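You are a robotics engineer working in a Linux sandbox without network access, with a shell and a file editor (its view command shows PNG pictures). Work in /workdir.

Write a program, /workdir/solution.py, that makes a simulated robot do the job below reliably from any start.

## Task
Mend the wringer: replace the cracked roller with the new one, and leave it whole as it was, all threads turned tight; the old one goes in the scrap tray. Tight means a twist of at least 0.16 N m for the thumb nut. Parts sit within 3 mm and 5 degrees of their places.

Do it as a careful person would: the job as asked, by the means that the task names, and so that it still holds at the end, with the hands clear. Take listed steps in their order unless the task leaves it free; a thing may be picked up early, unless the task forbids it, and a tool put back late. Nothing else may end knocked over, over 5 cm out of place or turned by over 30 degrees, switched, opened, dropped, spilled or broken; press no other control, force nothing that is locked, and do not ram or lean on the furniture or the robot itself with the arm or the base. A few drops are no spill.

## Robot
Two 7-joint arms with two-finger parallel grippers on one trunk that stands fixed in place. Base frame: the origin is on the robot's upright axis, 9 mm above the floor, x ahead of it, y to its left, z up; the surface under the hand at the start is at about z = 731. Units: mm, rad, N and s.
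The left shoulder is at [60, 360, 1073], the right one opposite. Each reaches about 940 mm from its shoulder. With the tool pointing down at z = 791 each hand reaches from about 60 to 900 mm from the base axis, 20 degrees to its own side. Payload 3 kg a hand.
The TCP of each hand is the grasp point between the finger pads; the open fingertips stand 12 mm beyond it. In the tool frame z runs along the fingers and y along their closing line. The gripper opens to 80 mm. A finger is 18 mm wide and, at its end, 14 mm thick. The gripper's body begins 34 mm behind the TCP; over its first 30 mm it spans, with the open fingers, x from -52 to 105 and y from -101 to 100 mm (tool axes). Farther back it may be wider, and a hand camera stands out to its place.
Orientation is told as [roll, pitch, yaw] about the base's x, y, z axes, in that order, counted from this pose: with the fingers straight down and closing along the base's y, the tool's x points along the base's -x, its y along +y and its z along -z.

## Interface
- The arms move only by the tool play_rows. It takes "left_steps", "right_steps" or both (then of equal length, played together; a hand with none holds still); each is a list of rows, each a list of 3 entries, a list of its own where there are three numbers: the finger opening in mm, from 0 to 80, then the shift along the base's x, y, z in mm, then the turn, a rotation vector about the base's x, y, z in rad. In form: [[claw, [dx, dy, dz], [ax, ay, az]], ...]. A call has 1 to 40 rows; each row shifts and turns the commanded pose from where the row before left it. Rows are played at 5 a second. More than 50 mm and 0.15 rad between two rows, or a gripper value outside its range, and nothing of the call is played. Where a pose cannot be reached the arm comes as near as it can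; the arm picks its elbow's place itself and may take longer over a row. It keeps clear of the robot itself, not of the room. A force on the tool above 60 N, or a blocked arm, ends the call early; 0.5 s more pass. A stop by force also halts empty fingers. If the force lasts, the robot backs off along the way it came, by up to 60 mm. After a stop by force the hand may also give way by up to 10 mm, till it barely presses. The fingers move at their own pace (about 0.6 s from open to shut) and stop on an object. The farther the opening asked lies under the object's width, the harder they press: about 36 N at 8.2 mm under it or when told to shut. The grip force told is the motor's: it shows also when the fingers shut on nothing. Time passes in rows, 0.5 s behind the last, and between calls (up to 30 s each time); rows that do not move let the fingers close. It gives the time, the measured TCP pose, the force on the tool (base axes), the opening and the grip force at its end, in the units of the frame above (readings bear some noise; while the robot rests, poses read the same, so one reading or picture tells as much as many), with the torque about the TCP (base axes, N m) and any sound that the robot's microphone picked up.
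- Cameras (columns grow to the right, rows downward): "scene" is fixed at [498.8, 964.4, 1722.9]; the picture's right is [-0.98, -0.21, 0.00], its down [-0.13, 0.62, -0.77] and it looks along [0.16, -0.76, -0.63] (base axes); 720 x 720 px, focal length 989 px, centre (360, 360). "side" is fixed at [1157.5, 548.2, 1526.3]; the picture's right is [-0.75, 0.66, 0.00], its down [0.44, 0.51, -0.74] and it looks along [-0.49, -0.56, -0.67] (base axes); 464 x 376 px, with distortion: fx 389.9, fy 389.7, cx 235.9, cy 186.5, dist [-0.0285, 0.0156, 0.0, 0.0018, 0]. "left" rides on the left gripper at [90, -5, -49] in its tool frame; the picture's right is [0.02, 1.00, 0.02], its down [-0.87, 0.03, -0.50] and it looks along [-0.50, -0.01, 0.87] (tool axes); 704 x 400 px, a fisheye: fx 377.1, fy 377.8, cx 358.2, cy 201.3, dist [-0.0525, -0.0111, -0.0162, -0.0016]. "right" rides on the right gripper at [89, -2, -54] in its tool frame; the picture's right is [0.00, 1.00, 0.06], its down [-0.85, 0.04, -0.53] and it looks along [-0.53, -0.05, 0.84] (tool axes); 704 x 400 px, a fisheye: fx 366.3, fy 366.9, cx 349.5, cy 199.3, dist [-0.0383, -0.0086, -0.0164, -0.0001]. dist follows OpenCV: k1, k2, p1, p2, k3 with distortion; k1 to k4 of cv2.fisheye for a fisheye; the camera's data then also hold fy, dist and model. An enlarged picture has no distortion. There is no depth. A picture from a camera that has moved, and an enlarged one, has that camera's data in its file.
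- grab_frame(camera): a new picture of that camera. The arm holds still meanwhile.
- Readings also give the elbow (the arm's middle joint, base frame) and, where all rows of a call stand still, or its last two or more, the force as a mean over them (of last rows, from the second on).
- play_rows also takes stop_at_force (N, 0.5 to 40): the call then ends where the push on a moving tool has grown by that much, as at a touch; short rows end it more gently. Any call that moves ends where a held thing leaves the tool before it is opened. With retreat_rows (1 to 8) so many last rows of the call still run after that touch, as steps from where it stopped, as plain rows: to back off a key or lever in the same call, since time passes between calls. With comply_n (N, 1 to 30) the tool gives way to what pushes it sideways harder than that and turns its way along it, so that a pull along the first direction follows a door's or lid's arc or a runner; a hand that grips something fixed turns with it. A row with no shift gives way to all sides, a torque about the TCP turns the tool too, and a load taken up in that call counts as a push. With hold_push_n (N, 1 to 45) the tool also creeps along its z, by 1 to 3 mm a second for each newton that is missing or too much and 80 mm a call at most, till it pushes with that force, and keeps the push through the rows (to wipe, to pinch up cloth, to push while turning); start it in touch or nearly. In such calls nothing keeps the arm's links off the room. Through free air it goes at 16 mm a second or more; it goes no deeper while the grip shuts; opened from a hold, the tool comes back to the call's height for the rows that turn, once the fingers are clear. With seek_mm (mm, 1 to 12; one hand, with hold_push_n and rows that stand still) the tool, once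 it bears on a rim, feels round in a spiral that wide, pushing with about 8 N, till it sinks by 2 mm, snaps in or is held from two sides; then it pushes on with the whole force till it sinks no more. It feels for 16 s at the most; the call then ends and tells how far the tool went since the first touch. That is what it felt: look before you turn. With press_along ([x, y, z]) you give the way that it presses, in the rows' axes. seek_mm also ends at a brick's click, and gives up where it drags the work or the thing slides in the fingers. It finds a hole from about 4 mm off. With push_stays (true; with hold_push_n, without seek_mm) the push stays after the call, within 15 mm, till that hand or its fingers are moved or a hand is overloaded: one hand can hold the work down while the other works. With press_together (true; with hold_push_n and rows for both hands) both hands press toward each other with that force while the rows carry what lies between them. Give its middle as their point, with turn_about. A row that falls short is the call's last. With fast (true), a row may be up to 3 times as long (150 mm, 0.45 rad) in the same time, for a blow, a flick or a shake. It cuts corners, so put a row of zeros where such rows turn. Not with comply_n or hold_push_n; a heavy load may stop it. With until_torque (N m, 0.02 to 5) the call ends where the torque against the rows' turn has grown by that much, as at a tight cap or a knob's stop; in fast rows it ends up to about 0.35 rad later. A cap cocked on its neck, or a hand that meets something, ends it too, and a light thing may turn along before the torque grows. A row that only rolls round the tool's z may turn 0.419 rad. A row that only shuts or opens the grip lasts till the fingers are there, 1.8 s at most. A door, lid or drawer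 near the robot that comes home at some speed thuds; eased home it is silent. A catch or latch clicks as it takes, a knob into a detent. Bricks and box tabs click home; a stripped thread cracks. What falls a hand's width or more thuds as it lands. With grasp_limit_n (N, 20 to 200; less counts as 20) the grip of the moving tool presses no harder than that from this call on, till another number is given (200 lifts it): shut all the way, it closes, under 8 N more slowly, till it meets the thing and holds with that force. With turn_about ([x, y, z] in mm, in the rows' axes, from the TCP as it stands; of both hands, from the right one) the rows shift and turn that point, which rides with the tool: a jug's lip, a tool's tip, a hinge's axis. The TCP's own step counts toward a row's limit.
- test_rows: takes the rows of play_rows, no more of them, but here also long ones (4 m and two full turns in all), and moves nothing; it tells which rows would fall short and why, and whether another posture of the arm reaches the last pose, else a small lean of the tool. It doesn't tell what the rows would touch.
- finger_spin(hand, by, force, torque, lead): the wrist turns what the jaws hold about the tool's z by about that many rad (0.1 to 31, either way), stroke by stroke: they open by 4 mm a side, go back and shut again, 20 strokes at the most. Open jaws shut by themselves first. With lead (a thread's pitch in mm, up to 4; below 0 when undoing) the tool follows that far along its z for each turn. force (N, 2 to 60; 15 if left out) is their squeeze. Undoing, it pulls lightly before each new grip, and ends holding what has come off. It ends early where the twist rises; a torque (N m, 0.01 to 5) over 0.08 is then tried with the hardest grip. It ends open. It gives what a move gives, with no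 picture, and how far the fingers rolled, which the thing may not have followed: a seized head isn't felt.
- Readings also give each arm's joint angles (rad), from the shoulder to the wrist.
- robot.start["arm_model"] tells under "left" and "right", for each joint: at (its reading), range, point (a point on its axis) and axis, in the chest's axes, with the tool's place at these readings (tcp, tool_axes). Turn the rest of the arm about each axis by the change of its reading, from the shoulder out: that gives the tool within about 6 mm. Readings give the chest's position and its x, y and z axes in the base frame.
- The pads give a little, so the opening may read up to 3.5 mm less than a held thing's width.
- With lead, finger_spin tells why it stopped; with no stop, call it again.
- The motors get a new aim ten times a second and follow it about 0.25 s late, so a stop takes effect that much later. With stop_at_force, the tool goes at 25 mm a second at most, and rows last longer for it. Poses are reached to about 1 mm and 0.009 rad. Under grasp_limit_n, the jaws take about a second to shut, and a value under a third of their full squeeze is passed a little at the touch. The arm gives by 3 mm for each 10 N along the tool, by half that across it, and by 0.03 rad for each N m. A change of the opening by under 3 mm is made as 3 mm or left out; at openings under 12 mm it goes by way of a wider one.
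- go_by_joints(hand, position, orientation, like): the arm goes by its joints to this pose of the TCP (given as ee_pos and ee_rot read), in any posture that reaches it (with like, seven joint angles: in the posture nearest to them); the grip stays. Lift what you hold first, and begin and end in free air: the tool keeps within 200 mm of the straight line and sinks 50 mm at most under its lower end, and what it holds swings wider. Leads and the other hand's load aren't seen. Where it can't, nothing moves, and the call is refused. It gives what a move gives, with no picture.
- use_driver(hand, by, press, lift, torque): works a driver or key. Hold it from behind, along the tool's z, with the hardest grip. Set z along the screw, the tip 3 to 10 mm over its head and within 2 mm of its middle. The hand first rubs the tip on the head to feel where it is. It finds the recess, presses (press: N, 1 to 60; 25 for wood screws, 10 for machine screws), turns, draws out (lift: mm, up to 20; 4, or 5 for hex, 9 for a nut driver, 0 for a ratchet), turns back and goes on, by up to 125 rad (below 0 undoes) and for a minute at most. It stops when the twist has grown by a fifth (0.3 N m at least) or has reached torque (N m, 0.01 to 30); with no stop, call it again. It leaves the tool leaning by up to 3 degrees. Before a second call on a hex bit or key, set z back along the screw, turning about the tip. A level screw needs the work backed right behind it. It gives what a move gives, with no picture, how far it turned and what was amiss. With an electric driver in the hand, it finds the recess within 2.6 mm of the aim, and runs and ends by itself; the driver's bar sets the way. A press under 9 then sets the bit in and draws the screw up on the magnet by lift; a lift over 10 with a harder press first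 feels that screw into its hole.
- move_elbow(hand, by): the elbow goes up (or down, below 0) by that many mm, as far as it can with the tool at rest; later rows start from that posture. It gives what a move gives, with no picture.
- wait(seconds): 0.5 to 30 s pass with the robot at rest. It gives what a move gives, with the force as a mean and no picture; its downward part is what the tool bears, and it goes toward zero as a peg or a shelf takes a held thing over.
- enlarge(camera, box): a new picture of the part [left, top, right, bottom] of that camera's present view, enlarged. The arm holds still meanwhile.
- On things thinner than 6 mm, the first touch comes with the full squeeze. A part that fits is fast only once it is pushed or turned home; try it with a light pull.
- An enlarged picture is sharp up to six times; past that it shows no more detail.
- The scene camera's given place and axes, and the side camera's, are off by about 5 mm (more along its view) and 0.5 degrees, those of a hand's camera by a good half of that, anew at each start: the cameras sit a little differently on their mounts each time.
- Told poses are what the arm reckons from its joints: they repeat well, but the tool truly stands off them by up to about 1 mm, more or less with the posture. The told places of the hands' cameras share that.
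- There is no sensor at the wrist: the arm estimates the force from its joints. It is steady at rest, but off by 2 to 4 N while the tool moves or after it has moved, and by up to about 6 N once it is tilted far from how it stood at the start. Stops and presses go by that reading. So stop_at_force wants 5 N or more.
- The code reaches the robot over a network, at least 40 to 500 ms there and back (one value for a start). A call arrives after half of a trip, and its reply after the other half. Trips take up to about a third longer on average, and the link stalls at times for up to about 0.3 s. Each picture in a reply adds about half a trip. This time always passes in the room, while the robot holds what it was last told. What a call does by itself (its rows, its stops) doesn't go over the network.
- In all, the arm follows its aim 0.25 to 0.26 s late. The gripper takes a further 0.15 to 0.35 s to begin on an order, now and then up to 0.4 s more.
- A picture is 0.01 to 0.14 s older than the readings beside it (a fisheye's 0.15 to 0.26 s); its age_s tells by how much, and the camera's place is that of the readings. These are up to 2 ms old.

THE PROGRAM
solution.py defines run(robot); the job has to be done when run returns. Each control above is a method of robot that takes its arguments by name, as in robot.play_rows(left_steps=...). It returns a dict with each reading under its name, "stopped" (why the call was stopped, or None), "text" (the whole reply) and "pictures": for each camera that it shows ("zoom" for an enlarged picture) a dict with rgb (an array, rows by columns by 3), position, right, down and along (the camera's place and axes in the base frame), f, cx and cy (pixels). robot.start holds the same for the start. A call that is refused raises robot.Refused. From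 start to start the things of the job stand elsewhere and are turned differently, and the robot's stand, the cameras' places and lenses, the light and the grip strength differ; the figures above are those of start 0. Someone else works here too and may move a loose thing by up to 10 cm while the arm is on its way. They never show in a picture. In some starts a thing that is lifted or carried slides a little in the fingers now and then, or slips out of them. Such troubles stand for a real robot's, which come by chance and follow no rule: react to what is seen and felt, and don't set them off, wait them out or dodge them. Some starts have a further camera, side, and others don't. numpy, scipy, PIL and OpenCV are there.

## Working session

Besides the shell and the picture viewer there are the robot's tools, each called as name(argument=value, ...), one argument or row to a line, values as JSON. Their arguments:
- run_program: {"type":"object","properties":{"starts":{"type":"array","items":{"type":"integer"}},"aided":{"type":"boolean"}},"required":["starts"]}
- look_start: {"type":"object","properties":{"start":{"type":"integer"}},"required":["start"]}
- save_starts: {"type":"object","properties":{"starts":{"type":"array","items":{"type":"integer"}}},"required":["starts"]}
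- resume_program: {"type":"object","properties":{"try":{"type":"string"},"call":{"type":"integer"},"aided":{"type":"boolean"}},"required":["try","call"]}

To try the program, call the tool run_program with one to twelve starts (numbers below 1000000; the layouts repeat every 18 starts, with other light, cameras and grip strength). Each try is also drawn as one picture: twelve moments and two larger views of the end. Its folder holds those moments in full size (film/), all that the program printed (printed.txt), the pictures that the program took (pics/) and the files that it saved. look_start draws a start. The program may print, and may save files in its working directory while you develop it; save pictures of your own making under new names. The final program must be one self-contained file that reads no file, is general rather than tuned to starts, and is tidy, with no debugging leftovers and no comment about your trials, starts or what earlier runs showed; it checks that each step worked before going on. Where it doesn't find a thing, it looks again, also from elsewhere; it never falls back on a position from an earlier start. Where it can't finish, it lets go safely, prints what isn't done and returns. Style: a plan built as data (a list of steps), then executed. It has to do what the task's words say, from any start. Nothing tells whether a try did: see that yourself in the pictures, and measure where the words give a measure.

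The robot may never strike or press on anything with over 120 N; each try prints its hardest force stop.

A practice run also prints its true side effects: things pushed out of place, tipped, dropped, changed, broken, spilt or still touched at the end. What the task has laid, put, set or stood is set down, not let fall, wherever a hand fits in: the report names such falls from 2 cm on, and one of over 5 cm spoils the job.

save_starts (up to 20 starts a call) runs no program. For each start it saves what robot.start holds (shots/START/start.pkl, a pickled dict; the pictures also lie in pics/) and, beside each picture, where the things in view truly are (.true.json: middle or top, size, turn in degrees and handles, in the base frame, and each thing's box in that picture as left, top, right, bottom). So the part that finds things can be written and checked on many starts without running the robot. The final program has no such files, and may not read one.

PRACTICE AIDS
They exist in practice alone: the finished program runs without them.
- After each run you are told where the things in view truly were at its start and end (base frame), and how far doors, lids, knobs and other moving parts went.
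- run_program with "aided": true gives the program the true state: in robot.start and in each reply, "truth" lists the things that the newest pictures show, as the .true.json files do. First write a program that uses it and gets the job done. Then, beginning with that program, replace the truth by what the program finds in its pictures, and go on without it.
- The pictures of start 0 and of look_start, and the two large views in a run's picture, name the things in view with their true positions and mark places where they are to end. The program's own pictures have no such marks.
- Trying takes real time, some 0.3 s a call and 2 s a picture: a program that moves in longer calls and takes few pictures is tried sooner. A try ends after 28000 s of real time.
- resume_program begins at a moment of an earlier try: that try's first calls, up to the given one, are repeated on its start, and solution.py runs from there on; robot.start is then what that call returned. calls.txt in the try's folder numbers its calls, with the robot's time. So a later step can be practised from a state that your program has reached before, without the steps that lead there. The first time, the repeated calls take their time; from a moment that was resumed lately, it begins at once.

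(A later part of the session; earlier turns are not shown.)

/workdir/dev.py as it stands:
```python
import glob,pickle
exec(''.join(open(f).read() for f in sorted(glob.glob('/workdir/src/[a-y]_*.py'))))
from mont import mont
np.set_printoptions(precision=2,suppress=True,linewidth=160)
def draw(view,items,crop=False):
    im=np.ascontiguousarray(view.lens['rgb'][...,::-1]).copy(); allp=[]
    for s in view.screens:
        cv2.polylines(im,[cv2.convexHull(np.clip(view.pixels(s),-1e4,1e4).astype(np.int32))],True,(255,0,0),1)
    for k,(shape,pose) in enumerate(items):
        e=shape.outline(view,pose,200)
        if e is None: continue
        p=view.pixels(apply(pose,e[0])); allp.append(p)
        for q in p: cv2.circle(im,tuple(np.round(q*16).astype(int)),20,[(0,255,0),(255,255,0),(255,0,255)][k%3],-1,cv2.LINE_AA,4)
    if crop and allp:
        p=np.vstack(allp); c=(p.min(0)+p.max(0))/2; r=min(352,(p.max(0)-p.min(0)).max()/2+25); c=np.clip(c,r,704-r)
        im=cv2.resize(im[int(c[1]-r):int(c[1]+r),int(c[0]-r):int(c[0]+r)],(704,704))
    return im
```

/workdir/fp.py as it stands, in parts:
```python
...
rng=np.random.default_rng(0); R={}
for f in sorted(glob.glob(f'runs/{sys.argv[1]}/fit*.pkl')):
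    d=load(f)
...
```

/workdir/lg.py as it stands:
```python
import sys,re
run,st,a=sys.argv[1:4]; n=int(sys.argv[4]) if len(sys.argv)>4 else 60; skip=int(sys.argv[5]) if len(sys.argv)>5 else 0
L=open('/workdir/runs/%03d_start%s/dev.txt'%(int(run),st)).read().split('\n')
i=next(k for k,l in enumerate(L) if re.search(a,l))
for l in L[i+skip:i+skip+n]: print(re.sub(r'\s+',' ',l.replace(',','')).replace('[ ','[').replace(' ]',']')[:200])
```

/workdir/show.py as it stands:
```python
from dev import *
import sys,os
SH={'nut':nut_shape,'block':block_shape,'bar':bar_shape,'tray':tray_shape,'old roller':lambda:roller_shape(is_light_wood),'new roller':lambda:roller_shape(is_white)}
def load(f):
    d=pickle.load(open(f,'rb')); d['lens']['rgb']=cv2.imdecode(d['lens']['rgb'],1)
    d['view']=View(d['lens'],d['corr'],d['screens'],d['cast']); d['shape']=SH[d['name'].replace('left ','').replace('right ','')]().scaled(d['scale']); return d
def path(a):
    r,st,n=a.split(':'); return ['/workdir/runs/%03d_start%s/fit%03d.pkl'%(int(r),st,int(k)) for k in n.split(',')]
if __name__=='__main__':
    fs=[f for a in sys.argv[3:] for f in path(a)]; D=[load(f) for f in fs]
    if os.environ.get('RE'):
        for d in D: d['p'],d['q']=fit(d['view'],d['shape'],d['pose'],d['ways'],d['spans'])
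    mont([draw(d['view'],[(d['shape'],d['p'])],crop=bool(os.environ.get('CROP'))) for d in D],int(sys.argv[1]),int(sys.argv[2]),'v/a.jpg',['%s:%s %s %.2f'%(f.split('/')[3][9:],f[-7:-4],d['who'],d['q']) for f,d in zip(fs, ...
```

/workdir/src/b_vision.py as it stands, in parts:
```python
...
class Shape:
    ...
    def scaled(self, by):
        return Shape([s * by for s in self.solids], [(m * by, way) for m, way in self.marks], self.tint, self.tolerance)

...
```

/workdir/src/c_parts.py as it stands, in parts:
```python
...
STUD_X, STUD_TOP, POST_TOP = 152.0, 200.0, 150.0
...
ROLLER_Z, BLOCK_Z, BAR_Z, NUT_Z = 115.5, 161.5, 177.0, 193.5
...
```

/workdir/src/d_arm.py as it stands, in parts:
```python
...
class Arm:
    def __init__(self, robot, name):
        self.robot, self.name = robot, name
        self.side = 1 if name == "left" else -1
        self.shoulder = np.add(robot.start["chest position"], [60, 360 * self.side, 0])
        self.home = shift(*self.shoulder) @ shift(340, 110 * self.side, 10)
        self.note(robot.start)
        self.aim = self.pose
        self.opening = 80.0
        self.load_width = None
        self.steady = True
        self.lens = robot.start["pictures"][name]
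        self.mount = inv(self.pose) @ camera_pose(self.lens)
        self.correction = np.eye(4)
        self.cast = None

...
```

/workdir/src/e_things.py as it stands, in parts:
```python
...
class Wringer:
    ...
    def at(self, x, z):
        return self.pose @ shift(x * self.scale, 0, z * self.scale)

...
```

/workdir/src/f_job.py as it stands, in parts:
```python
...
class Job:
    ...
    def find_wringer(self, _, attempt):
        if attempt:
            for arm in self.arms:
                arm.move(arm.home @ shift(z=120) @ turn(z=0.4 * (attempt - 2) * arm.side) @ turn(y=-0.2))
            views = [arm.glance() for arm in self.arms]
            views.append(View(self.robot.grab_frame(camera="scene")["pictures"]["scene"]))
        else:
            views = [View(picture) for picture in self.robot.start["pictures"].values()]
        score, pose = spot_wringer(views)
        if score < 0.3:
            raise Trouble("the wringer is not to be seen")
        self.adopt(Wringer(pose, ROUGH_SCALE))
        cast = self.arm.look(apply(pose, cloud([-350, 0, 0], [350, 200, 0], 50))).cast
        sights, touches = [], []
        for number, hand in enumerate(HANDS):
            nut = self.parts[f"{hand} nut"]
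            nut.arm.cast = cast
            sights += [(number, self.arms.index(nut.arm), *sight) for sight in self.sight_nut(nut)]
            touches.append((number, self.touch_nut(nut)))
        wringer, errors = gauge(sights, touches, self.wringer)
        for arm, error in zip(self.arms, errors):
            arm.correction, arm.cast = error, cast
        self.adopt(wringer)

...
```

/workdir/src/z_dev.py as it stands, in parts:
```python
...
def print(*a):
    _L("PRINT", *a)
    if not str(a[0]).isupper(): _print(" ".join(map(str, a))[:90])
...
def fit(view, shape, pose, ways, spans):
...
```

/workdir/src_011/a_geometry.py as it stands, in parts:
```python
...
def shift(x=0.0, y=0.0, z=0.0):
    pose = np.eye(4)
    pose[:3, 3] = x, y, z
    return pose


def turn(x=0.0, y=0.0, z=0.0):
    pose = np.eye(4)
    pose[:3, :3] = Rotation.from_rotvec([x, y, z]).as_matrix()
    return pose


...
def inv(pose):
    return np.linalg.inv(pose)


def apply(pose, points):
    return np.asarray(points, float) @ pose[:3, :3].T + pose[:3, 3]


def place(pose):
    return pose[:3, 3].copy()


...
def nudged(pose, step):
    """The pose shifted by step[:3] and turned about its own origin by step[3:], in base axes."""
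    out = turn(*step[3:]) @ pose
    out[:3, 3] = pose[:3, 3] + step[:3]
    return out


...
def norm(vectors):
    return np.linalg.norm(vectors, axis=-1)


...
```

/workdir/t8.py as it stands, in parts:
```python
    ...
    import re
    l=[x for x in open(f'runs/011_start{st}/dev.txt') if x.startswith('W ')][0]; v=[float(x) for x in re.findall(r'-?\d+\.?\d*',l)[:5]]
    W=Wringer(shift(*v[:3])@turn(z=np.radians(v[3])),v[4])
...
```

```bash
cd /workdir; cat > dg.py <<'EOF'
import sys,re,glob
run=int(sys.argv[1]); pat=sys.argv[2]; sts=sys.argv[3].split(',') if len(sys.argv)>3 and sys.argv[3]!='*' else None; w=int(sys.argv[4]) if len(sys.argv)>4 else 150
for f in sorted(glob.glob('/workdir/runs/%03d_start*/dev.txt'%run),key=lambda f:int(f.split('start')[1].split('/')[0])):
    st=f.split('start')[1].split('/')[0]
    if sts and st not in sts: continue
    for l in open(f):
        if re.search(pat,l): print(st,re.sub(r'\s+',' ',l.replace(',','').replace('PRINT ','')).replace('[ ','[').replace(' ]',']').replace('-0. ','0 ').replace('0. ','0 ')[:w])
EOF
python dg.py 12 'SEAT .*nut|PULL' 0,1,7,13,14 70; python dg.py 12 'TW' '*' 70 | head -20
```

```text
0 PULL left nut 4.344929946408743 [0 0 0.] 
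0 PULL left nut 4.679155326901723 [0 0 0.] 
0 PULL left nut 5.013380707394703 [0 0 0.] 
0 PULL left nut 5.347606087887684 [0.1 0.1 0.] 
0 PULL left nut 5.681831468380664 [0 0 0.1] 
0 PULL left nut 6.016056848873644 [0 0 0.] 
0 PULL left nut 6.350282229366624 [0.1 0 0.] 
0 PULL left nut 6.684507609859605 [0.1 0.2 3.1] 
0 SEAT left nut [1.93 1.27 7.63 0 0 1.88] 
0 PULL right nut 4.668014480885291 [0 0 0.] 
0 PULL right nut 5.334873692440333 [0 0 0.] 
0 PULL right nut 6.001732903995374 [0 0 0.] 
0 PULL right nut 6.668592115550416 [-0.1 0.1 4.3] 
0 SEAT right nut [-0.41 0.29 8.27 0 0.01 1.92] 
1 PULL left nut 4.668014480885291 [0 0 0.] 
1 PULL left nut 5.334873692440333 [0 0 4.3] 
1 SEAT left nut [-0.08 -0.5 6.6 0.01 0 2.16] 
1 PULL right nut 4.668014480885291 [0 0 0.] 
1 PULL right nut 5.334873692440333 [0.1 -0.1 4.9] 
1 SEAT right nut [0 0.07 6.49 0 0 1.94] 
7 PULL left nut 4.668014480885291 [0 0 0.] 
7 PULL left nut 5.334873692440333 [0 0 0.] 
7 PULL left nut 6.001732903995374 [0 0 0.] 
7 PULL left nut 6.668592115550416 [-0.1 -0.4 4.5] 
7 SEAT left nut [-0.01 -0.15 7.57 0 0 2.14] 
7 PULL right nut 4.668014480885291 [0 0 0.] 
7 PULL right nut 5.334873692440333 [0 0 0.] 
7 PULL right nut 6.001732903995374 [0 0 0.] 
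7 PULL right nut 6.668592115550416 [0.1 0.2 4.4] 
7 SEAT right nut [0.57 -0.3 9.07 0 -0.01 1.94] 
13 PULL left nut 4.668014480885291 [0 0 0.] 
13 PULL left nut 5.334873692440333 [0 0 0.] 
13 PULL left nut 6.001732903995374 [0 0.6 5.] 
13 SEAT left nut [0.25 0.46 8.21 0 0 2.2] 
13 PULL right nut 4.668014480885291 [0 0 0.] 
13 PULL right nut 5.334873692440333 [0 0 0.] 
13 PULL right nut 6.001732903995374 [-0.3 0 3.] 
13 SEAT right nut [-0.35 -0.3 5.86 0 0 2.19] 
14 PULL left nut 4.668014480885291 [0 0 0.] 
14 PULL left nut 5.334873692440333 [0 0 0.] 
14 PULL left nut 6.001732903995374 [0 0 0.] 
14 PULL left nut 6.668592115550416 [-0.1 0.1 3.8] 
14 SEAT left nut [-0.55 -0.45 8.28 0 0.01 2.14] 
14 PULL right nut 4.668014480885291 [0 0.1 0.] 
14 PULL right nut 5.334873692440333 [0 0 0.] 
14 PULL right nut 6.001732903995374 [0 0 0.] 
14 PULL right nut 6.668592115550416 [0 -0.3 4.8] 
14 SEAT right nut [0.12 -0.62 8.17 0 0 1.92] 
0 TW [-0.01 0.1 -0.11 -0.03 -0.09 -0.09 -0.15 -0.25] -0.25 [26.7 26.7 26
0 TW [0.34 0.37 0.16 0.16 0.08 -0.1 0.07 0.23] 0.0 [26.7 26.9 27.2 27.2 
0 TW [0.11 0.16 0.08 -0.02 0.24 0.31 0.4 0.32] 0.1 [27.3 27.3 27.2 26.7 
1 TW [0.2 0.65 0.42 0.44 0.3 0.28 0.2 0.18] 0.09 [28.2 28.3 28.6 28.8 29
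1 TW [0.09 0.09 0.09 0.08 0.39 0.31 0.25 0.25] -0.16 [29. 28.8 28.5 28.2
3 TW [0.44 0.19 0.22 0.24 0.19 0.35 0.37 0.38] -0.06 [27.4 27.4 27.4 27.
3 TW [0.51 0.42 0.34 0.33 0.23 0.2 0.52 0.44] 0.07 [27.2 27.4 27.4 27.2 
7 TW [0.42 0.37 0.34 0.4 0.41 0.42 0.44 0.44] 0.19 [28.5 28.5 28.5 28.5 
7 TW [0.16 0.2 0.27 0.32 0.37 0.37 0.44 0.46] 0.22 [28.5 28.5 28.5 28.5 
7 TW [0.37 0.29 0.24 0.17 0.11 0.01 0.06 0.41] 0.08 [28.5 29. 29. 29. 29
13 TW [0.6 0.79 0.5 0.49 0.43 0.34 0.34 0.5] 0.1 [26.3 26.6 26.7 26.9 26.
13 TW [0.54 0.51 0.51 0.37 0.38 0.29 0.48 0.7] 0.11 [26.7 26.9 27. 26.9 2
14 TW [0.34 0.11 0.43 0.68 0.53 0.45 0.35 0.34] -0.02 [28.5 28.2 28. 28.2
14 TW [0.36 0.3 0.22 0.48 0.68 0.56 0.52 0.3] -0.04 [28.8 28.5 28.2 28. 2
16 TW [0.09 0.04 0.13 0.21 0.06 0.1 0.13 0.22] 0.22 [26.6 26.6 26.6 26.6 
16 TW [0.47 0.3 0.35 0.34 0.32 0.31 0.51 0.44] 0.02 [26.6 27. 27. 27. 26.
16 TW [0.1 0.13 0.05 0.14 0.07 0.08 0.17 0.14] 0.13 [27. 27. 27. 27. 27. 
16 TW [0.19 0.14 0.13 0.28 0.4 0.46 0.5 0.46] 0.06 [27. 27. 26.6 26.6 26.
```

```bash
cd /workdir && python lg.py 12 7 "above 60|60 N|force limit|over the limit" 8 -4; for s in 0 4 11; do echo == $s; grep -B3 "slipped" runs/012_start$s/dev.txt | sed 's/,//g;s/  */ /g' | cut -c1-170; done
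```

```text
 c170 t371.2 r 12 move [644.8 44.5 813.3] [0.002 0.005 1.639] F [-0.3 -0.8 0.7] Tz 0.12 w 26.8 51.8
FIT 21 check_grip right block q=0.64 d=[2.37 -0.15 -1.06] [0. -0.27 -0.] at [644.96 46.72 803.61] err [0.91 1.79 -1.28] tilt 0 yaw -86.0/94 0.4s
 c173 t374.3 r 2 move [644.9 41.5 791.1] [0.0 0.014 1.63] F [0.2 -0.2 0.9] Tz 0.14 w 26.8 52.2
 c175 t376.5 r 1 move [645.4 42.8 792.0] [0.0 0.014 1.639] F [0.1 -1.2 0.7] Tz 0.15 w 26.8 52.2
 c176 t378.9 r 9 feel [645.8 42.1 779.4] [0.003 0.005 1.639] F [1.2 -2.6 1.5] Tz 0.18 w 26.8 52.4 stops so far: 1 the hardest at 60 N stopped in row 8 (right hand): the force on the tool passed its li
 c178 t381.7 r 2 jaws [645.8 42.2 779.4] [0.003 0.005 1.639] F [1.0 -2.3 1.1] Tz 0.17 w 41.8 0.1 stops so far: 1 the hardest at 60 N
 c179 t382.8 r 2 move [645.8 42.0 824.0] [0.003 0.005 1.641] F [1.2 -1.1 -1.2] Tz -0.03 w 41.8 0.0 stops so far: 1 the hardest at 60 N
STEP remove left block call 179 t 382.8
== 0
 c374 t693.2 l 2 jaws [685.2 71.1 746.6] [-0.002 -0.346 -1.176] F [-0.7 0.2 0.0] Tz -0.07 w 27.0 36.0
FIT 53 check_grip left nut q=0.75 d=[ 0.58 0.13 -0.28] [-0. 0. -0.] at [685.66 70.3 738.47] err [ 0.66 -0.71 -0.41] tilt 0 yaw 78.0/-67 0.3s
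 c376 t695.4 l 5 feel [684.2 71.2 767.1] [0.0 -0.346 -1.176] F [-1.0 -0.8 -1.9] Tz -0.06 w 9.2 0.1 stopped in row 5 (left hand): the held thing left the tool; the command
PRINT run down left nut: it slipped out of the fingers
== 4
PRINT SEAT left block [ 0.67 0.03 -0.34 0. 0. 0. ]
 c166 t340.2 l 9 feel [775.8 49.3 954.1] [-0.007 -0.003 -1.578] F [1.3 -0.6 -1.7] Tz -0.06 w 26.5 60.9
 c167 t343.5 l 13 move [755.8 294.4 836.5] [-0.003 -0.005 -1.571] F [1.3 -0.9 0.1] Tz 0.03 w 0.0 46.9 heard: thud stopped in row 13 (left hand): the held thing left the t
PRINT remove left block: it slipped out of the fingers
== 11
FIT 24 check_grip old roller q=0.87 d=[-0. 0.44 -2.12] [ 0. -0. -0.26] at [ 767. -109.77 839.52] err [-0. 0.23 -2.48] tilt 9 yaw -94.0/86 0.3s
PRINT SEAT old roller [ 0.08 -0.01 -2.12 0. 0. 0. ]
 c203 t441.1 r 12 feel [766.9 -110.1 874.1] [0.002 0.075 1.508] F [0.5 -0.8 0.0] Tz 0.11 w 0.0 36.7 stopped in row 7 (right hand): the held thing left the tool; the comma
PRINT scrap old roller: it slipped out of the fingers
--
PRINT install left block: the left block does not go into its seat
 c468 t872.3 r 11 feel [775.4 1.8 991.3] [-0.003 -0.374 1.506] F [1.4 0.1 -0.3] Tz 0.17 w 25.2 52.3
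 c469 t875.2 r 10 move [614.9 113.9 815.9] [0.0 -0.37 1.506] F [0.9 -1.5 1.5] Tz 0.02 w 0.0 39.8 heard: thud stopped in row 10 (right hand): the held thing left the tool;
PRINT install left block: it slipped out of the fingers
```

```bash
cd /workdir && python dg.py 12 'PRINT INS' '*' 75 | awk '{printf "%s | ", $0; if (NR%2==0) print ""}' | sed 's/INS //g;s/  */ /g'
```

```text
0 new roller [0 0.] [-0.15 -0.15 -0.29 -0.01 0 -0.] | 0 left block [0 0.] [-0.24 -0.96 2.08 0.01 0 0.] | 
0 right block [0 0.] [-0.35 0.38 20.8 -0.04 0.01 0.] | 0 right block [1.3 0.] [0.07 -0.15 -1.45 -0.08 0.01 0.] | 
0 bar [0 0.] [0.15 0.68 -0.48 0 0 -0.] | 0 right nut [0 0.] [0.41 -0.41 -0.66 0 0.01 0.] | 
0 left nut [0 0.] [-0.49 -0.45 -0.62 0 0 0.] | 1 new roller [0 0.] [0.7 -0.67 33.01 -0.01 0 -0.] | 
1 new roller [2. 0.] [-0.18 0.13 -2.68 0.01 0 0.] | 1 left block [0 0.] [0.06 -1.02 -0.98 0.06 -0.01 0.] | 
1 right block [0 0.] [0.61 -0.63 22.76 0.01 0 -0.] | 1 right block [1.3 0.] [-0.23 -1.13 -0.87 -0.04 0 -0.] | 
1 bar [0 0.] [0.47 0.34 28.03 -0.01 0.01 -0.] | 1 bar [2.2 0.] [0.03 -0.06 -0.85 0 0 -0.] | 
1 right nut [0 0.] [-0.01 0.2 6.12 0 0 0.] | 1 right nut [1.3 0.] [0.71 0.32 -1.55 0 0.01 0.] | 
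1 left nut [0 0.] [-0.11 0.8 -0.54 0.01 0 0.] | 3 new roller [0 0.] [1. 0.49 30.27 0.02 0 0.01] | 
3 new roller [0 0.] [0.11 -0.06 -0.43 0 0 0.] | 3 left block [0 0.] [-0.29 -0.45 -1.05 0.04 0.01 0.] | 
3 right block [0 0.] [-0.31 0.37 -0.78 -0.06 0 0.] | 3 bar [0 0.] [0.15 -0.24 -0.52 -0.01 0.01 -0.] | 
3 right nut [0 0.] [-0.44 0.39 -0.85 0 0.01 0.] | 3 left nut [0 0.] [-0.7 -0.6 0.04 -0.01 0 -0.] | 
4 new roller [0 0.] [0.45 -0.35 -1.24 0 0 -0.] | 4 left block [0 0.] [0.14 0.97 2.29 -0.01 0 0.] | 
7 new roller [0 0.] [0.39 -0.16 -2.13 0 0 0.] | 7 left block [0 0.] [0.47 1.56 21.95 -0.03 0 0.] | 
7 left block [1.3 0.] [-0.64 0.58 -0.28 0.05 0.01 0.] | 7 right block [0 0.] [-0.05 -1.37 23.37 0.03 0 -0.] | 
7 right block [1.3 0.] [0.9 -0.03 -0.26 -0.07 -0.01 0.] | 7 bar [0 0.] [-0.4 -1.36 -0.11 -0.02 -0.01 -0.] | 
7 right nut [0 0.] [0.75 0.12 5.59 0 0.01 -0.] | 7 right nut [1.3 0.] [0.41 0.39 -0.98 0 0.02 -0.] | 
7 left nut [0 0.] [-0.05 -0.61 5.91 0.01 0 0.] | 7 left nut [1.3 0.] [-0.28 -0.49 -0.51 0 0 0.] | 
11 new roller [0 0.] [-0.01 -0.32 27.35 0 0 0.] | 11 new roller [2. 0.] [0.58 0.54 14.56 0.03 0 0.] | 
11 new roller [-2. 0.] [1.1 -0.25 14.67 0.03 0 0.01] | 11 new roller [0 2.] [0.08 -0.22 31.48 -0.01 0 -0.01] | 
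11 new roller [0 -2.] [0.91 0 33.35 -0.01 0 0.01] | 11 new roller [0 0.] [0.1 -0.37 20.12 0.01 0 0.] | 
11 new roller [0 0.] [0.1 0.37 31.53 0.01 0 -0.] | 11 new roller [2. 0.] [0.27 -0.53 24.04 0 0 -0.] | 
11 new roller [-2. 0.] [0.45 -0.36 30.85 0.01 0 -0.] | 11 new roller [0 2.] [-0.5 -0.43 15.55 0 0 0.] | 
11 new roller [0 -2.] [1.17 -0.73 29.73 0.01 0 0.] | 11 new roller [0 0.] [0.1 0.46 31.77 0.01 0 -0.01] | 
11 new roller [2. 0.] [0.39 -0.41 -1.48 0 0 0.01] | 11 left block [0 0.] [0.98 -0.12 21.52 0.01 0 -0.] | 
11 left block [1.3 0.] [0 1.54 22.64 -0.08 0.01 0.] | 11 left block [-1.3 0.] [0.5 -0.55 22.2 0.02 0 -0.] | 
11 left block [0 1.3] [0.46 0.44 22.42 0 0 -0.] | 11 left block [0 -1.3] [0.19 0.49 22.74 0 0 0.01] | 
13 new roller [0 0.] [0.22 -0.09 -0.92 0.01 0.01 0.] | 13 left block [0 0.] [-1.05 0.68 21.92 -0.02 -0.02 -0.] | 
13 left block [1.3 0.] [0.07 0.71 0.25 0.06 0.04 0.] | 13 right block [0 0.] [0.14 1. -0.77 -0.01 0 0.] | 
13 bar [0 0.] [0.27 -0.47 -0.85 0 0 -0.] | 13 right nut [0 0.] [0.03 0.27 0.97 0 0 -0.01] | 
13 left nut [0 0.] [0.97 -1.01 5.41 0 0 0.] | 13 left nut [1.3 0.] [-0.19 -1.59 -1.45 0 0 0.] | 
14 new roller [0 0.] [-0.15 -0.09 -0.51 0 0 -0.] | 14 left block [0 0.] [-0.75 -0.47 -0.51 0.06 0 0.] | 
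14 right block [0 0.] [0.65 1.69 -1.65 -0.08 -0.01 -0.] | 14 bar [0 0.] [0.33 -0.29 0.48 0.01 -0.01 -0.] | 
14 right nut [0 0.] [-0.28 0.63 -0.91 0 0 0.01] | 14 left nut [0 0.] [0.5 0.42 -0.73 0.01 0 0.] | 
16 new roller [0 0.] [0.54 0.56 30.82 0.01 0 0.] | 16 new roller [2. 0.] [0.16 0.23 -1.59 0 0 -0.] | 
16 left block [0 0.] [-0.29 0.56 -0.48 0 0 0.] | 16 right block [0 0.] [1.14 -0.09 21.82 -0.01 0 0.] | 
16 right block [1.3 0.] [0.38 -1.08 -0.18 -0.04 -0.01 0.] | 16 bar [0 0.] [0.19 -0.51 -0.57 0 0 -0.] | 
16 right nut [0 0.] [0.16 -0.02 -0.16 0 0.01 0.] | 16 left nut [0 0.] [0.42 0.18 0.93 0.01 0 0.] | 
```

```bash
cd /workdir && cat > sl.py <<'EOF'
import sys,re,glob,numpy as np
run=int(sys.argv[1]); thr=float(sys.argv[2]) if len(sys.argv)>2 else 2.5; skip=sys.argv[3] if len(sys.argv)>3 else 'zzz'
for f in sorted(glob.glob('/workdir/runs/%03d_start*/dev.txt'%run)):
    st=f.split('start')[1].split('/')[0]
    for l in open(f):
        m=re.match(r'FIT (\d+) check_grip (.*) q=(\S+) d=\[(.*?)\] \[(.*?)\] at \[(.*?)\](?: err \[(.*?)\] tilt (\S+))?',l)
        if not m or re.search(skip,st+' '+m[2]): continue
        d,r=np.array(m[4].split(),float),np.array(m[5].split(),float); e=np.array((m[7] or '0 0 0').split(),float)
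        if np.linalg.norm(d)>thr+.7 or abs(r).max()>thr or np.linalg.norm(e)>thr+.7 or float(m[3])<.22: print(st,m[1],m[2],m[3],'d',*d.round(1),'p',r[1].round(1),'z',m[6].split()[2][:3],'err',*e.round(1),'tilt',m[8])
EOF
python sl.py 12
```

```text
0 21 right block 0.71 d 2.4 -0.0 -2.5 p 0.0 z 799 err 0.4 1.9 -2.3 tilt 0
0 22 left block 0.17 d -0.4 -0.5 -0.3 p 0.0 z 881 err 0.2 -0.2 -0.3 tilt 1
0 37 right block 0.66 d 0.3 0.5 0.1 p -0.0 z 766 err -0.1 2.4 -2.3 tilt 0
0 39 right block 0.33 d 0.9 -0.3 -0.3 p 1.9 z 903 err 0.8 2.2 -2.4 tilt 2
0 41 right block 0.53 d -0.5 0.6 1.2 p 4.4 z 881 err -0.2 -0.6 -0.6 tilt 2
1 21 right block 0.51 d 2.5 -0.3 -1.6 p -0.1 z 815 err -0.7 2.0 -3.0 tilt 1
1 31 new roller 0.64 d 0.0 0.3 0.0 p -0.0 z 761 err -1.6 -1.5 -2.6 tilt 15
1 34 new roller 0.17 d 0.0 0.0 -1.0 p -0.2 z 918 err -0.5 2.0 -3.4 tilt 23
1 35 new roller 0.25 d -0.0 0.0 0.8 p -0.9 z 855 err -0.0 1.1 -3.4 tilt 22
1 39 left block 0.77 d -0.1 -0.3 0.5 p 3.8 z 903 err 0.0 -0.5 -0.7 tilt 2
1 41 right block 0.57 d 0.6 0.2 -0.2 p 0.0 z 780 err -0.3 2.8 -3.2 tilt 0
1 42 right block 0.34 d 0.1 -0.0 0.2 p 0.1 z 947 err -0.3 1.9 -3.2 tilt 0
1 43 right block 0.50 d -0.1 -0.4 0.1 p 0.0 z 924 err 0.2 2.1 -3.0 tilt 1
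1 44 right block 0.35 d -0.1 0.6 -0.2 p -0.1 z 947 err -1.0 2.1 -3.4 tilt 1
1 51 bar 0.83 d -0.0 0.0 -0.1 p 0.0 z 915 err -0.2 1.1 -3.2 tilt 0
11 19 bar 0.53 d 0.0 -0.0 -0.7 p 0.0 z 774 err -0.4 0.1 -3.4 tilt 0
11 21 right block 0.65 d 2.5 -0.1 -1.4 p -0.2 z 803 err -0.4 2.4 -2.5 tilt 0
11 23 left block 0.17 d -0.3 0.3 -6.1 p -2.9 z 800 err -0.3 1.3 0.2 tilt 1
11 34 new roller 0.40 d -0.0 0.0 -1.0 p 0.4 z 899 err 1.5 -1.5 -2.6 tilt 106
11 37 new roller 0.30 d -0.0 0.0 -0.5 p 2.0 z 856 err 0.6 3.0 -1.7 tilt 105
11 38 new roller 0.29 d 0.0 0.0 0.3 p -1.0 z 900 err 1.1 3.2 -0.9 tilt 105
11 39 new roller 0.42 d 0.0 -0.0 0.2 p -0.0 z 874 err 1.2 2.9 -0.9 tilt 106
11 42 new roller 0.44 d 0.0 -0.0 -0.0 p 0.2 z 786 err 1.5 2.8 -1.4 tilt 76
11 46 new roller 0.58 d 0.0 -0.0 -5.2 p -0.2 z 895 err 1.2 -1.4 -0.8 tilt 105
11 49 new roller 0.66 d -0.0 0.0 -3.7 p 0.2 z 784 err -0.6 -1.8 -0.8 tilt 75
11 81 left block 0.50 d -1.9 0.2 1.3 p -3.8 z 933 err -0.0 0.6 0.2 tilt 1
11 82 left block 0.51 d 1.7 -0.2 -1.5 p 4.2 z 910 err -0.2 1.6 -1.5 tilt 4
13 43 left block 0.77 d -0.8 -0.6 1.2 p 3.8 z 892 err 0.2 -0.1 -0.3 tilt 1
14 25 old roller 0.89 d -0.0 0.0 5.8 p 0.2 z 839 err 0.2 0.2 5.2 tilt 6
14 35 left block 0.79 d -0.8 0.2 0.4 p 3.0 z 903 err -0.1 -0.1 -0.8 tilt 1
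14 39 right block 0.79 d 1.6 0.1 -1.7 p 4.9 z 903 err 0.3 -0.3 -0.8 tilt 1
16 19 bar 0.60 d 0.0 -0.0 -3.6 p 3.9 z 782 err -0.2 -0.6 -0.8 tilt 4
16 23 left block 0.54 d 1.8 -0.1 -2.5 p -0.2 z 813 err 0.7 -1.8 -2.9 tilt 1
16 33 new roller 0.68 d 0.0 -0.0 0.1 p 0.1 z 849 err 1.0 -2.0 -2.3 tilt 30
16 43 right block 0.70 d -1.2 -0.0 1.0 p 2.6 z 894 err 1.2 -0.1 0.1 tilt 1
16 46 bar 0.81 d 0.0 0.0 -4.5 p 3.3 z 949 err -0.1 -0.8 -2.7 tilt 3
3 23 left block 0.51 d 3.0 0.5 -2.0 p -0.2 z 804 err 0.2 -2.2 -1.2 tilt 1
3 25 old roller 0.37 d 0.0 0.0 3.3 p 1.4 z 822 err -0.6 0.2 2.2 tilt 10
3 36 new roller 0.21 d -0.0 0.0 10.8 p 12.4 z 908 err -4.0 -1.9 9.0 tilt 52
3 37 new roller 0.12 d 0.0 0.0 -3.8 p -16.3 z 783 err -0.2 0.8 6.0 tilt 75
3 50 right block 0.69 d -1.1 0.0 0.8 p 3.2 z 883 err -0.4 0.0 -1.2 tilt 0
4 49 left block 0.12 d 1.6 -0.1 0.0 p -0.0 z 786 err 0.0 0.0 0.0 tilt None
7 23 left block 0.51 d 3.2 0.8 -3.4 p -0.2 z 801 err -0.6 -2.4 -3.3 tilt 1
7 33 left block 0.42 d 0.3 0.3 -0.0 p 0.0 z 767 err -0.5 -2.4 -4.0 tilt 1
7 34 left block 0.34 d -0.1 -0.2 0.3 p -0.1 z 937 err 0.2 -2.4 -3.0 tilt 1
7 36 left block 0.37 d 1.5 0.2 -0.8 p 1.9 z 936 err -0.0 -2.5 -3.3 tilt 1
7 37 left block 0.65 d -1.5 -0.2 1.1 p 3.0 z 891 err -0.8 -0.3 -2.8 tilt 1
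7 43 right block 0.76 d -0.6 0.3 1.0 p 4.2 z 891 err -0.1 -0.7 -0.8 tilt 2
7 45 bar 0.84 d 0.0 0.4 0.1 p -0.0 z 736 err 0.3 2.4 -2.6 tilt 0
7 46 bar 0.81 d 0.0 0.0 -0.0 p -0.3 z 953 err 0.2 -2.0 -2.8 tilt 0
```

```bash
cd /workdir && cat > bias.py <<'EOF'
from show import *
R={}
for f in sorted(glob.glob(f'runs/{sys.argv[1]}/fit*.pkl')):
    d=pickle.load(open(f,'rb'))
    if not d['truth'] or d['q']<.3 or d['who']=='sight_nut': continue
    n=d['name'].replace('left ','').replace('right ','')
    if len(sys.argv)>2:
        if sys.argv[2] not in n: continue
        d=load(f); d['p'],d['q']=fit(d['view'],d['shape'],d['pose'],d['ways'],d['spans'])
    sh=SH[n]().scaled(d['scale']); c=apply(d['p'],(sh.low+sh.high)/2)
    e=min((c-t['centre'] for t in d['truth']),key=norm)
    if norm(e)>8: continue
    far=norm(c-d['lens']['position'])>260
    R.setdefault((n,d['who'],'far' if far else 'near',len(d['ways'])),[]).append([*(d['hand'][:3,:3].T@e),d['q']])
for k,v in sorted(R.items()): print(*k,len(v),np.mean(v,0),np.std(v,0))
EOF
python bias.py '012_*'; python dg.py 12 '^W ' '*' 140
```

```text
bar check_grip near 2 26 [ 0.63 -0.03 -2.05  0.82] [0.7  0.34 0.66 0.13]
bar check_grip near 3 17 [ 0.56  0.06 -1.73  0.88] [0.84 0.38 0.69 0.05]
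bar fit_lying far 3 2 [ 1.85  0.5  -2.18  0.83] [0.86 0.03 0.51 0.04]
bar fit_lying near 3 5 [ 0.97  0.2  -1.28  0.78] [0.4  0.37 0.62 0.09]
block check_grip near 3 34 [ 0.75  0.04 -1.06  0.62] [1.12 0.5  1.14 0.16]
block check_grip near 4 72 [ 1.2   0.03 -1.45  0.58] [0.82 0.49 0.98 0.16]
block fit_lying far 3 1 [-1.2   2.23  0.02  0.64] [0. 0. 0. 0.]
block fit_lying near 3 18 [ 1.18 -0.17 -1.55  0.72] [0.57 0.47 1.13 0.15]
new roller check_grip near 2 45 [ 0.82  0.06 -1.16  0.49] [1.36 0.38 0.68 0.12]
new roller check_grip near 3 14 [ 1.35 -0.11 -0.87  0.61] [0.63 0.4  0.69 0.11]
new roller fit_lying far 3 9 [ 1.33  0.44 -2.79  0.41] [1.72 1.85 2.99 0.06]
new roller fit_lying far 5 9 [ 1.03 -0.03 -1.87  0.46] [0.88 1.01 0.96 0.08]
new roller fit_lying near 3 14 [ 1.33  0.18 -1.37  0.46] [0.62 0.42 0.81 0.05]
new roller fit_lying near 5 17 [ 1.41  0.09 -1.39  0.43] [0.55 0.48 0.78 0.08]
nut check_grip near 3 35 [ 0.11  0.09 -0.34  0.79] [0.63 0.41 0.56 0.05]
nut check_grip near 4 55 [ 0.51  0.13 -0.59  0.8 ] [0.57 0.41 0.69 0.05]
nut fit_lying far 2 2 [-0.87  1.08 -0.18  0.67] [0.03 0.33 0.06 0.07]
nut fit_lying near 2 15 [ 0.6   0.17 -0.59  0.78] [0.49 0.47 0.63 0.05]
old roller check_grip near 2 10 [-0.04 -0.1   0.3   0.61] [0.39 0.51 2.07 0.17]
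old roller check_grip near 3 11 [ 0.01 -0.18 -1.17  0.84] [0.53 0.32 0.93 0.1 ]
0 W [780.4 -140.47 730.79] 83.99478804135194 k 0.9361 [-1.3 -0.32 -4.53 0.07 -0.04 0.03] [0.56 -1.39 1.14 0.27 -0.05 -0.09] 
1 W [776.44 -47.07 744.3] 89.39958860786008 k 0.9868 [-1.9 1.36 2.18 0.2 -0.01 -0.01] [-0.15 0.97 3.41 -0.1 0.01 -0.01] 
3 W [780.14 -68.54 733.84] 89.89802242874624 k 0.9382 [-2.44 0.63 0.23 0.21 0.03 -0.02] [1.66 -0.37 7.67 0.21 0.09 0.07] 
4 W [774.07 -68.56 748.03] 89.45984022263622 k 0.9835 [-2.57 1.17 -0.08 0.09 -0.1 -0.05] [0.7 1.85 6.32 0.11 0.04 -0.07] 
7 W [774.98 13.33 731.16] 94.17538562836192 k 0.9931 [-1.1 2.8 -2.49 0.03 0.03 0.26] [1.26 2.65 -1.06 0.18 -0.04 -0.01] 
8 W [780.65 -146.35 734.03] 83.68743357336834 k 0.9837 [-0.01 1.76 -2.55 0.04 -0.01 -0.02] [4.54 -3.25 9.62 0.25 0.15 0.13] 
11 W [767.36 -109.79 733.54] 86.33768452306967 k 0.9359 [-3.34 0.54 4.13 0.37 -0.01 -0.11] [2.09 0.84 8.31 -0.07 -0.03 -0.16] 
13 W [635.73 472.98 743.75] 130.57234443672394 k 0.9250 [-3.95 0.98 0.29 0.4 -0.11 -0.02] [0 0 0 0 0 -0.] 
14 W [788.27 -17.36 746.5] 92.29582875659122 k 0.9831 [-1.23 4.44 3.17 0.06 0.02 0.06] [2.69 1.69 4.49 0.12 0.04 0.05] 
16 W [786.71 13.72 743.61] 95.78562920544921 k 0.9328 [-3.14 2.73 8.03 -0.02 -0.12 -0.07] [-2.21 1.11 4.36 0.17 -0.08 0.03] 
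```

```bash
cd /workdir && cat > t9.py <<'EOF'
from show import *
import re
def data(run):
    out=[]
    for f in sorted(glob.glob(f'runs/{run}/dev.txt')):
        l=[x for x in open(f) if x.startswith('W ')][0]; v=[float(x) for x in re.findall(r'-?\d+\.?\d*',l)[:5]]
        W=Wringer(shift(*v[:3])@turn(z=np.radians(v[3])),v[4])
        D=[load(f.replace('dev.txt','fit%03d.pkl'%n)) for n in range(1,11)]
        for d in D: d['view'].lens=dict(d['lens'],rgb=None); d['lens']['rgb']=None
        out.append((f.split('/')[1],W,D))
    return out
if __name__=='__main__':
  for name,W,D in data('012_*'):
    for h in (0,1):
        S=[(d['view'].told,place(inv(d['view'].pose)@d['p'])) for d in D[5*h:5*h+5]]; n0=place(W.at(STUD_X*(1-2*h),NUT_Z))
        def mis(v):
            out=[v[3:9]/[2.5,2.5,4,.004,.004,.004],[(v[2]-n0[2])/.15]]
            for told,seen in S:
                e,ray=apply(inv(told@nudged(np.eye(4),v[3:9])),v[:3]),seen/norm(seen)
                out+=[np.cross(e,ray)/.3,[(e@ray-norm(seen)*W.scale/.96*v[9])/1]]
            return np.concatenate(out)
        r=least_squares(mis,np.r_[n0,np.zeros(6),1],x_scale='jac'); sd=np.sqrt(np.diag(np.linalg.inv(r.jac.T@r.jac)))
        print(name,h,r.x[:3]-n0,r.x[3:9]*[1,1,1,57,57,57],'%.3f'%r.x[9],r.fun[7:].reshape(5,4)[:,3])
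  print(sd*100)
EOF
python t9.py | sed 's/  */ /g'
```

```text
012_start0 0 [-0.14 -0.31 -0. ] [-1.55 -0.48 -5.07 -0. -0.06 -0.01] 1.006 [ 0.11 0.4 0.07 -0.01 -0.67]
012_start0 1 [-0.07 -0.05 0. ] [ 0.51 -2.14 -0.11 0.09 -0.04 -0.07] 1.015 [-0.41 0.18 -0.24 0.72 -0.1 ]
012_start1 0 [-0.06 0.06 0. ] [-1.81 0.38 0.78 0.06 -0.03 -0.01] 1.020 [-0.71 0.05 0.45 0. 0.38]
012_start1 1 [-0.06 -0.06 -0. ] [-0.32 0.98 1.6 -0.23 0.03 0.01] 1.016 [ 3.44 -1.15 -0.98 -0.49 -1.06]
012_start11 0 [0.07 0. 0. ] [-3.2 -0.63 2.11 0.11 -0.08 -0.07] 1.022 [-0.83 0.14 0.86 -0.05 0.29]
012_start11 1 [-0.08 -0.07 0.01] [ 1.96 0.05 5.6 -0.38 0.04 -0.15] 1.028 [ 3.77 -1.86 -1.56 -0.4 -0.96]
012_start13 0 [-0.04 -0.04 -0. ] [-4.04 0.24 -0.73 0.1 -0.1 -0.04] 1.013 [-0.81 -0.12 0.9 0.34 -0.01]
012_start13 1 [-0.13 0.13 -0. ] [-4.06 0.22 -0.76 0.14 -0.07 0.01] 1.011 [-1.22 0.15 1. 0.58 -0.12]
012_start14 0 [-0.05 0.02 -0.01] [-1.19 4.06 1.85 -0.05 0. 0.06] 1.014 [-0.31 0.02 -0.07 0.27 0.18]
012_start14 1 [-0.02 -0.04 0. ] [2.57 1.21 3.12 0.02 0.08 0.05] 1.015 [-0.68 0.15 -0.1 0.49 0.32]
012_start16 0 [-0.14 0.07 0. ] [-3.47 2.05 5.6 -0.28 -0.09 -0.06] 1.026 [ 2.88 -1.58 -0.05 -0.89 -0.89]
012_start16 1 [-0.03 0.01 0. ] [-2.19 0.43 3.31 0.04 -0.04 0.01] 1.013 [-0.81 0.16 0.42 0.31 0.24]
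012_start3 0 [-0.01 0.03 -0. ] [-2.47 -0.01 -0.65 0.08 -0.01 0. ] 1.011 [-0.72 0.26 0.97 -0.46 0.26]
012_start3 1 [-0.04 -0.01 0.01] [ 1.74 -0.63 6.61 0.1 0.1 0.07] 1.010 [-1.03 -0.02 0.14 1.1 0.28]
012_start4 0 [-0.02 0.02 -0. ] [-2.61 0.61 -1.04 0. -0.11 -0.05] 1.012 [-0.23 -0.04 0.7 -0.5 0.12]
012_start4 1 [-0.04 -0.04 0. ] [ 0.59 1.69 4.95 0.02 0.06 -0.06] 1.014 [-0.93 -0.24 -0.01 1.19 0.23]
012_start7 0 [-0.1 0.1 -0.01] [-1.16 2.12 -5.45 -0.26 0.05 0.25] 1.026 [ 3.29 -1.61 -0.34 -0.83 -1.09]
012_start7 1 [-0.03 0.01 -0.01] [ 1.15 1.82 -1.79 0.04 0.01 0. ] 1.013 [-0.66 0.27 0.07 0.22 0.29]
012_start8 0 [-0.11 -0.31 -0.01] [-0.22 1.31 -3.07 -0.05 -0.03 -0.05] 1.007 [ 0.12 0.55 -0.54 -0.02 -0.23]
012_start8 1 [-0.1 -0.04 0.02] [ 4.55 -3.59 7.95 0.12 0.15 0.14] 1.017 [-0.95 0.3 -0.28 0.52 0.6 ]
[18. 17.98 14.98 48.14 52.25 72.86 0.37 0.37 0.32 0.65]
```

```bash
cd /workdir && CROP=1 python show.py 3 600 12:1:6,9,7 12:3:3,4,15
```

```text
(no output)
```

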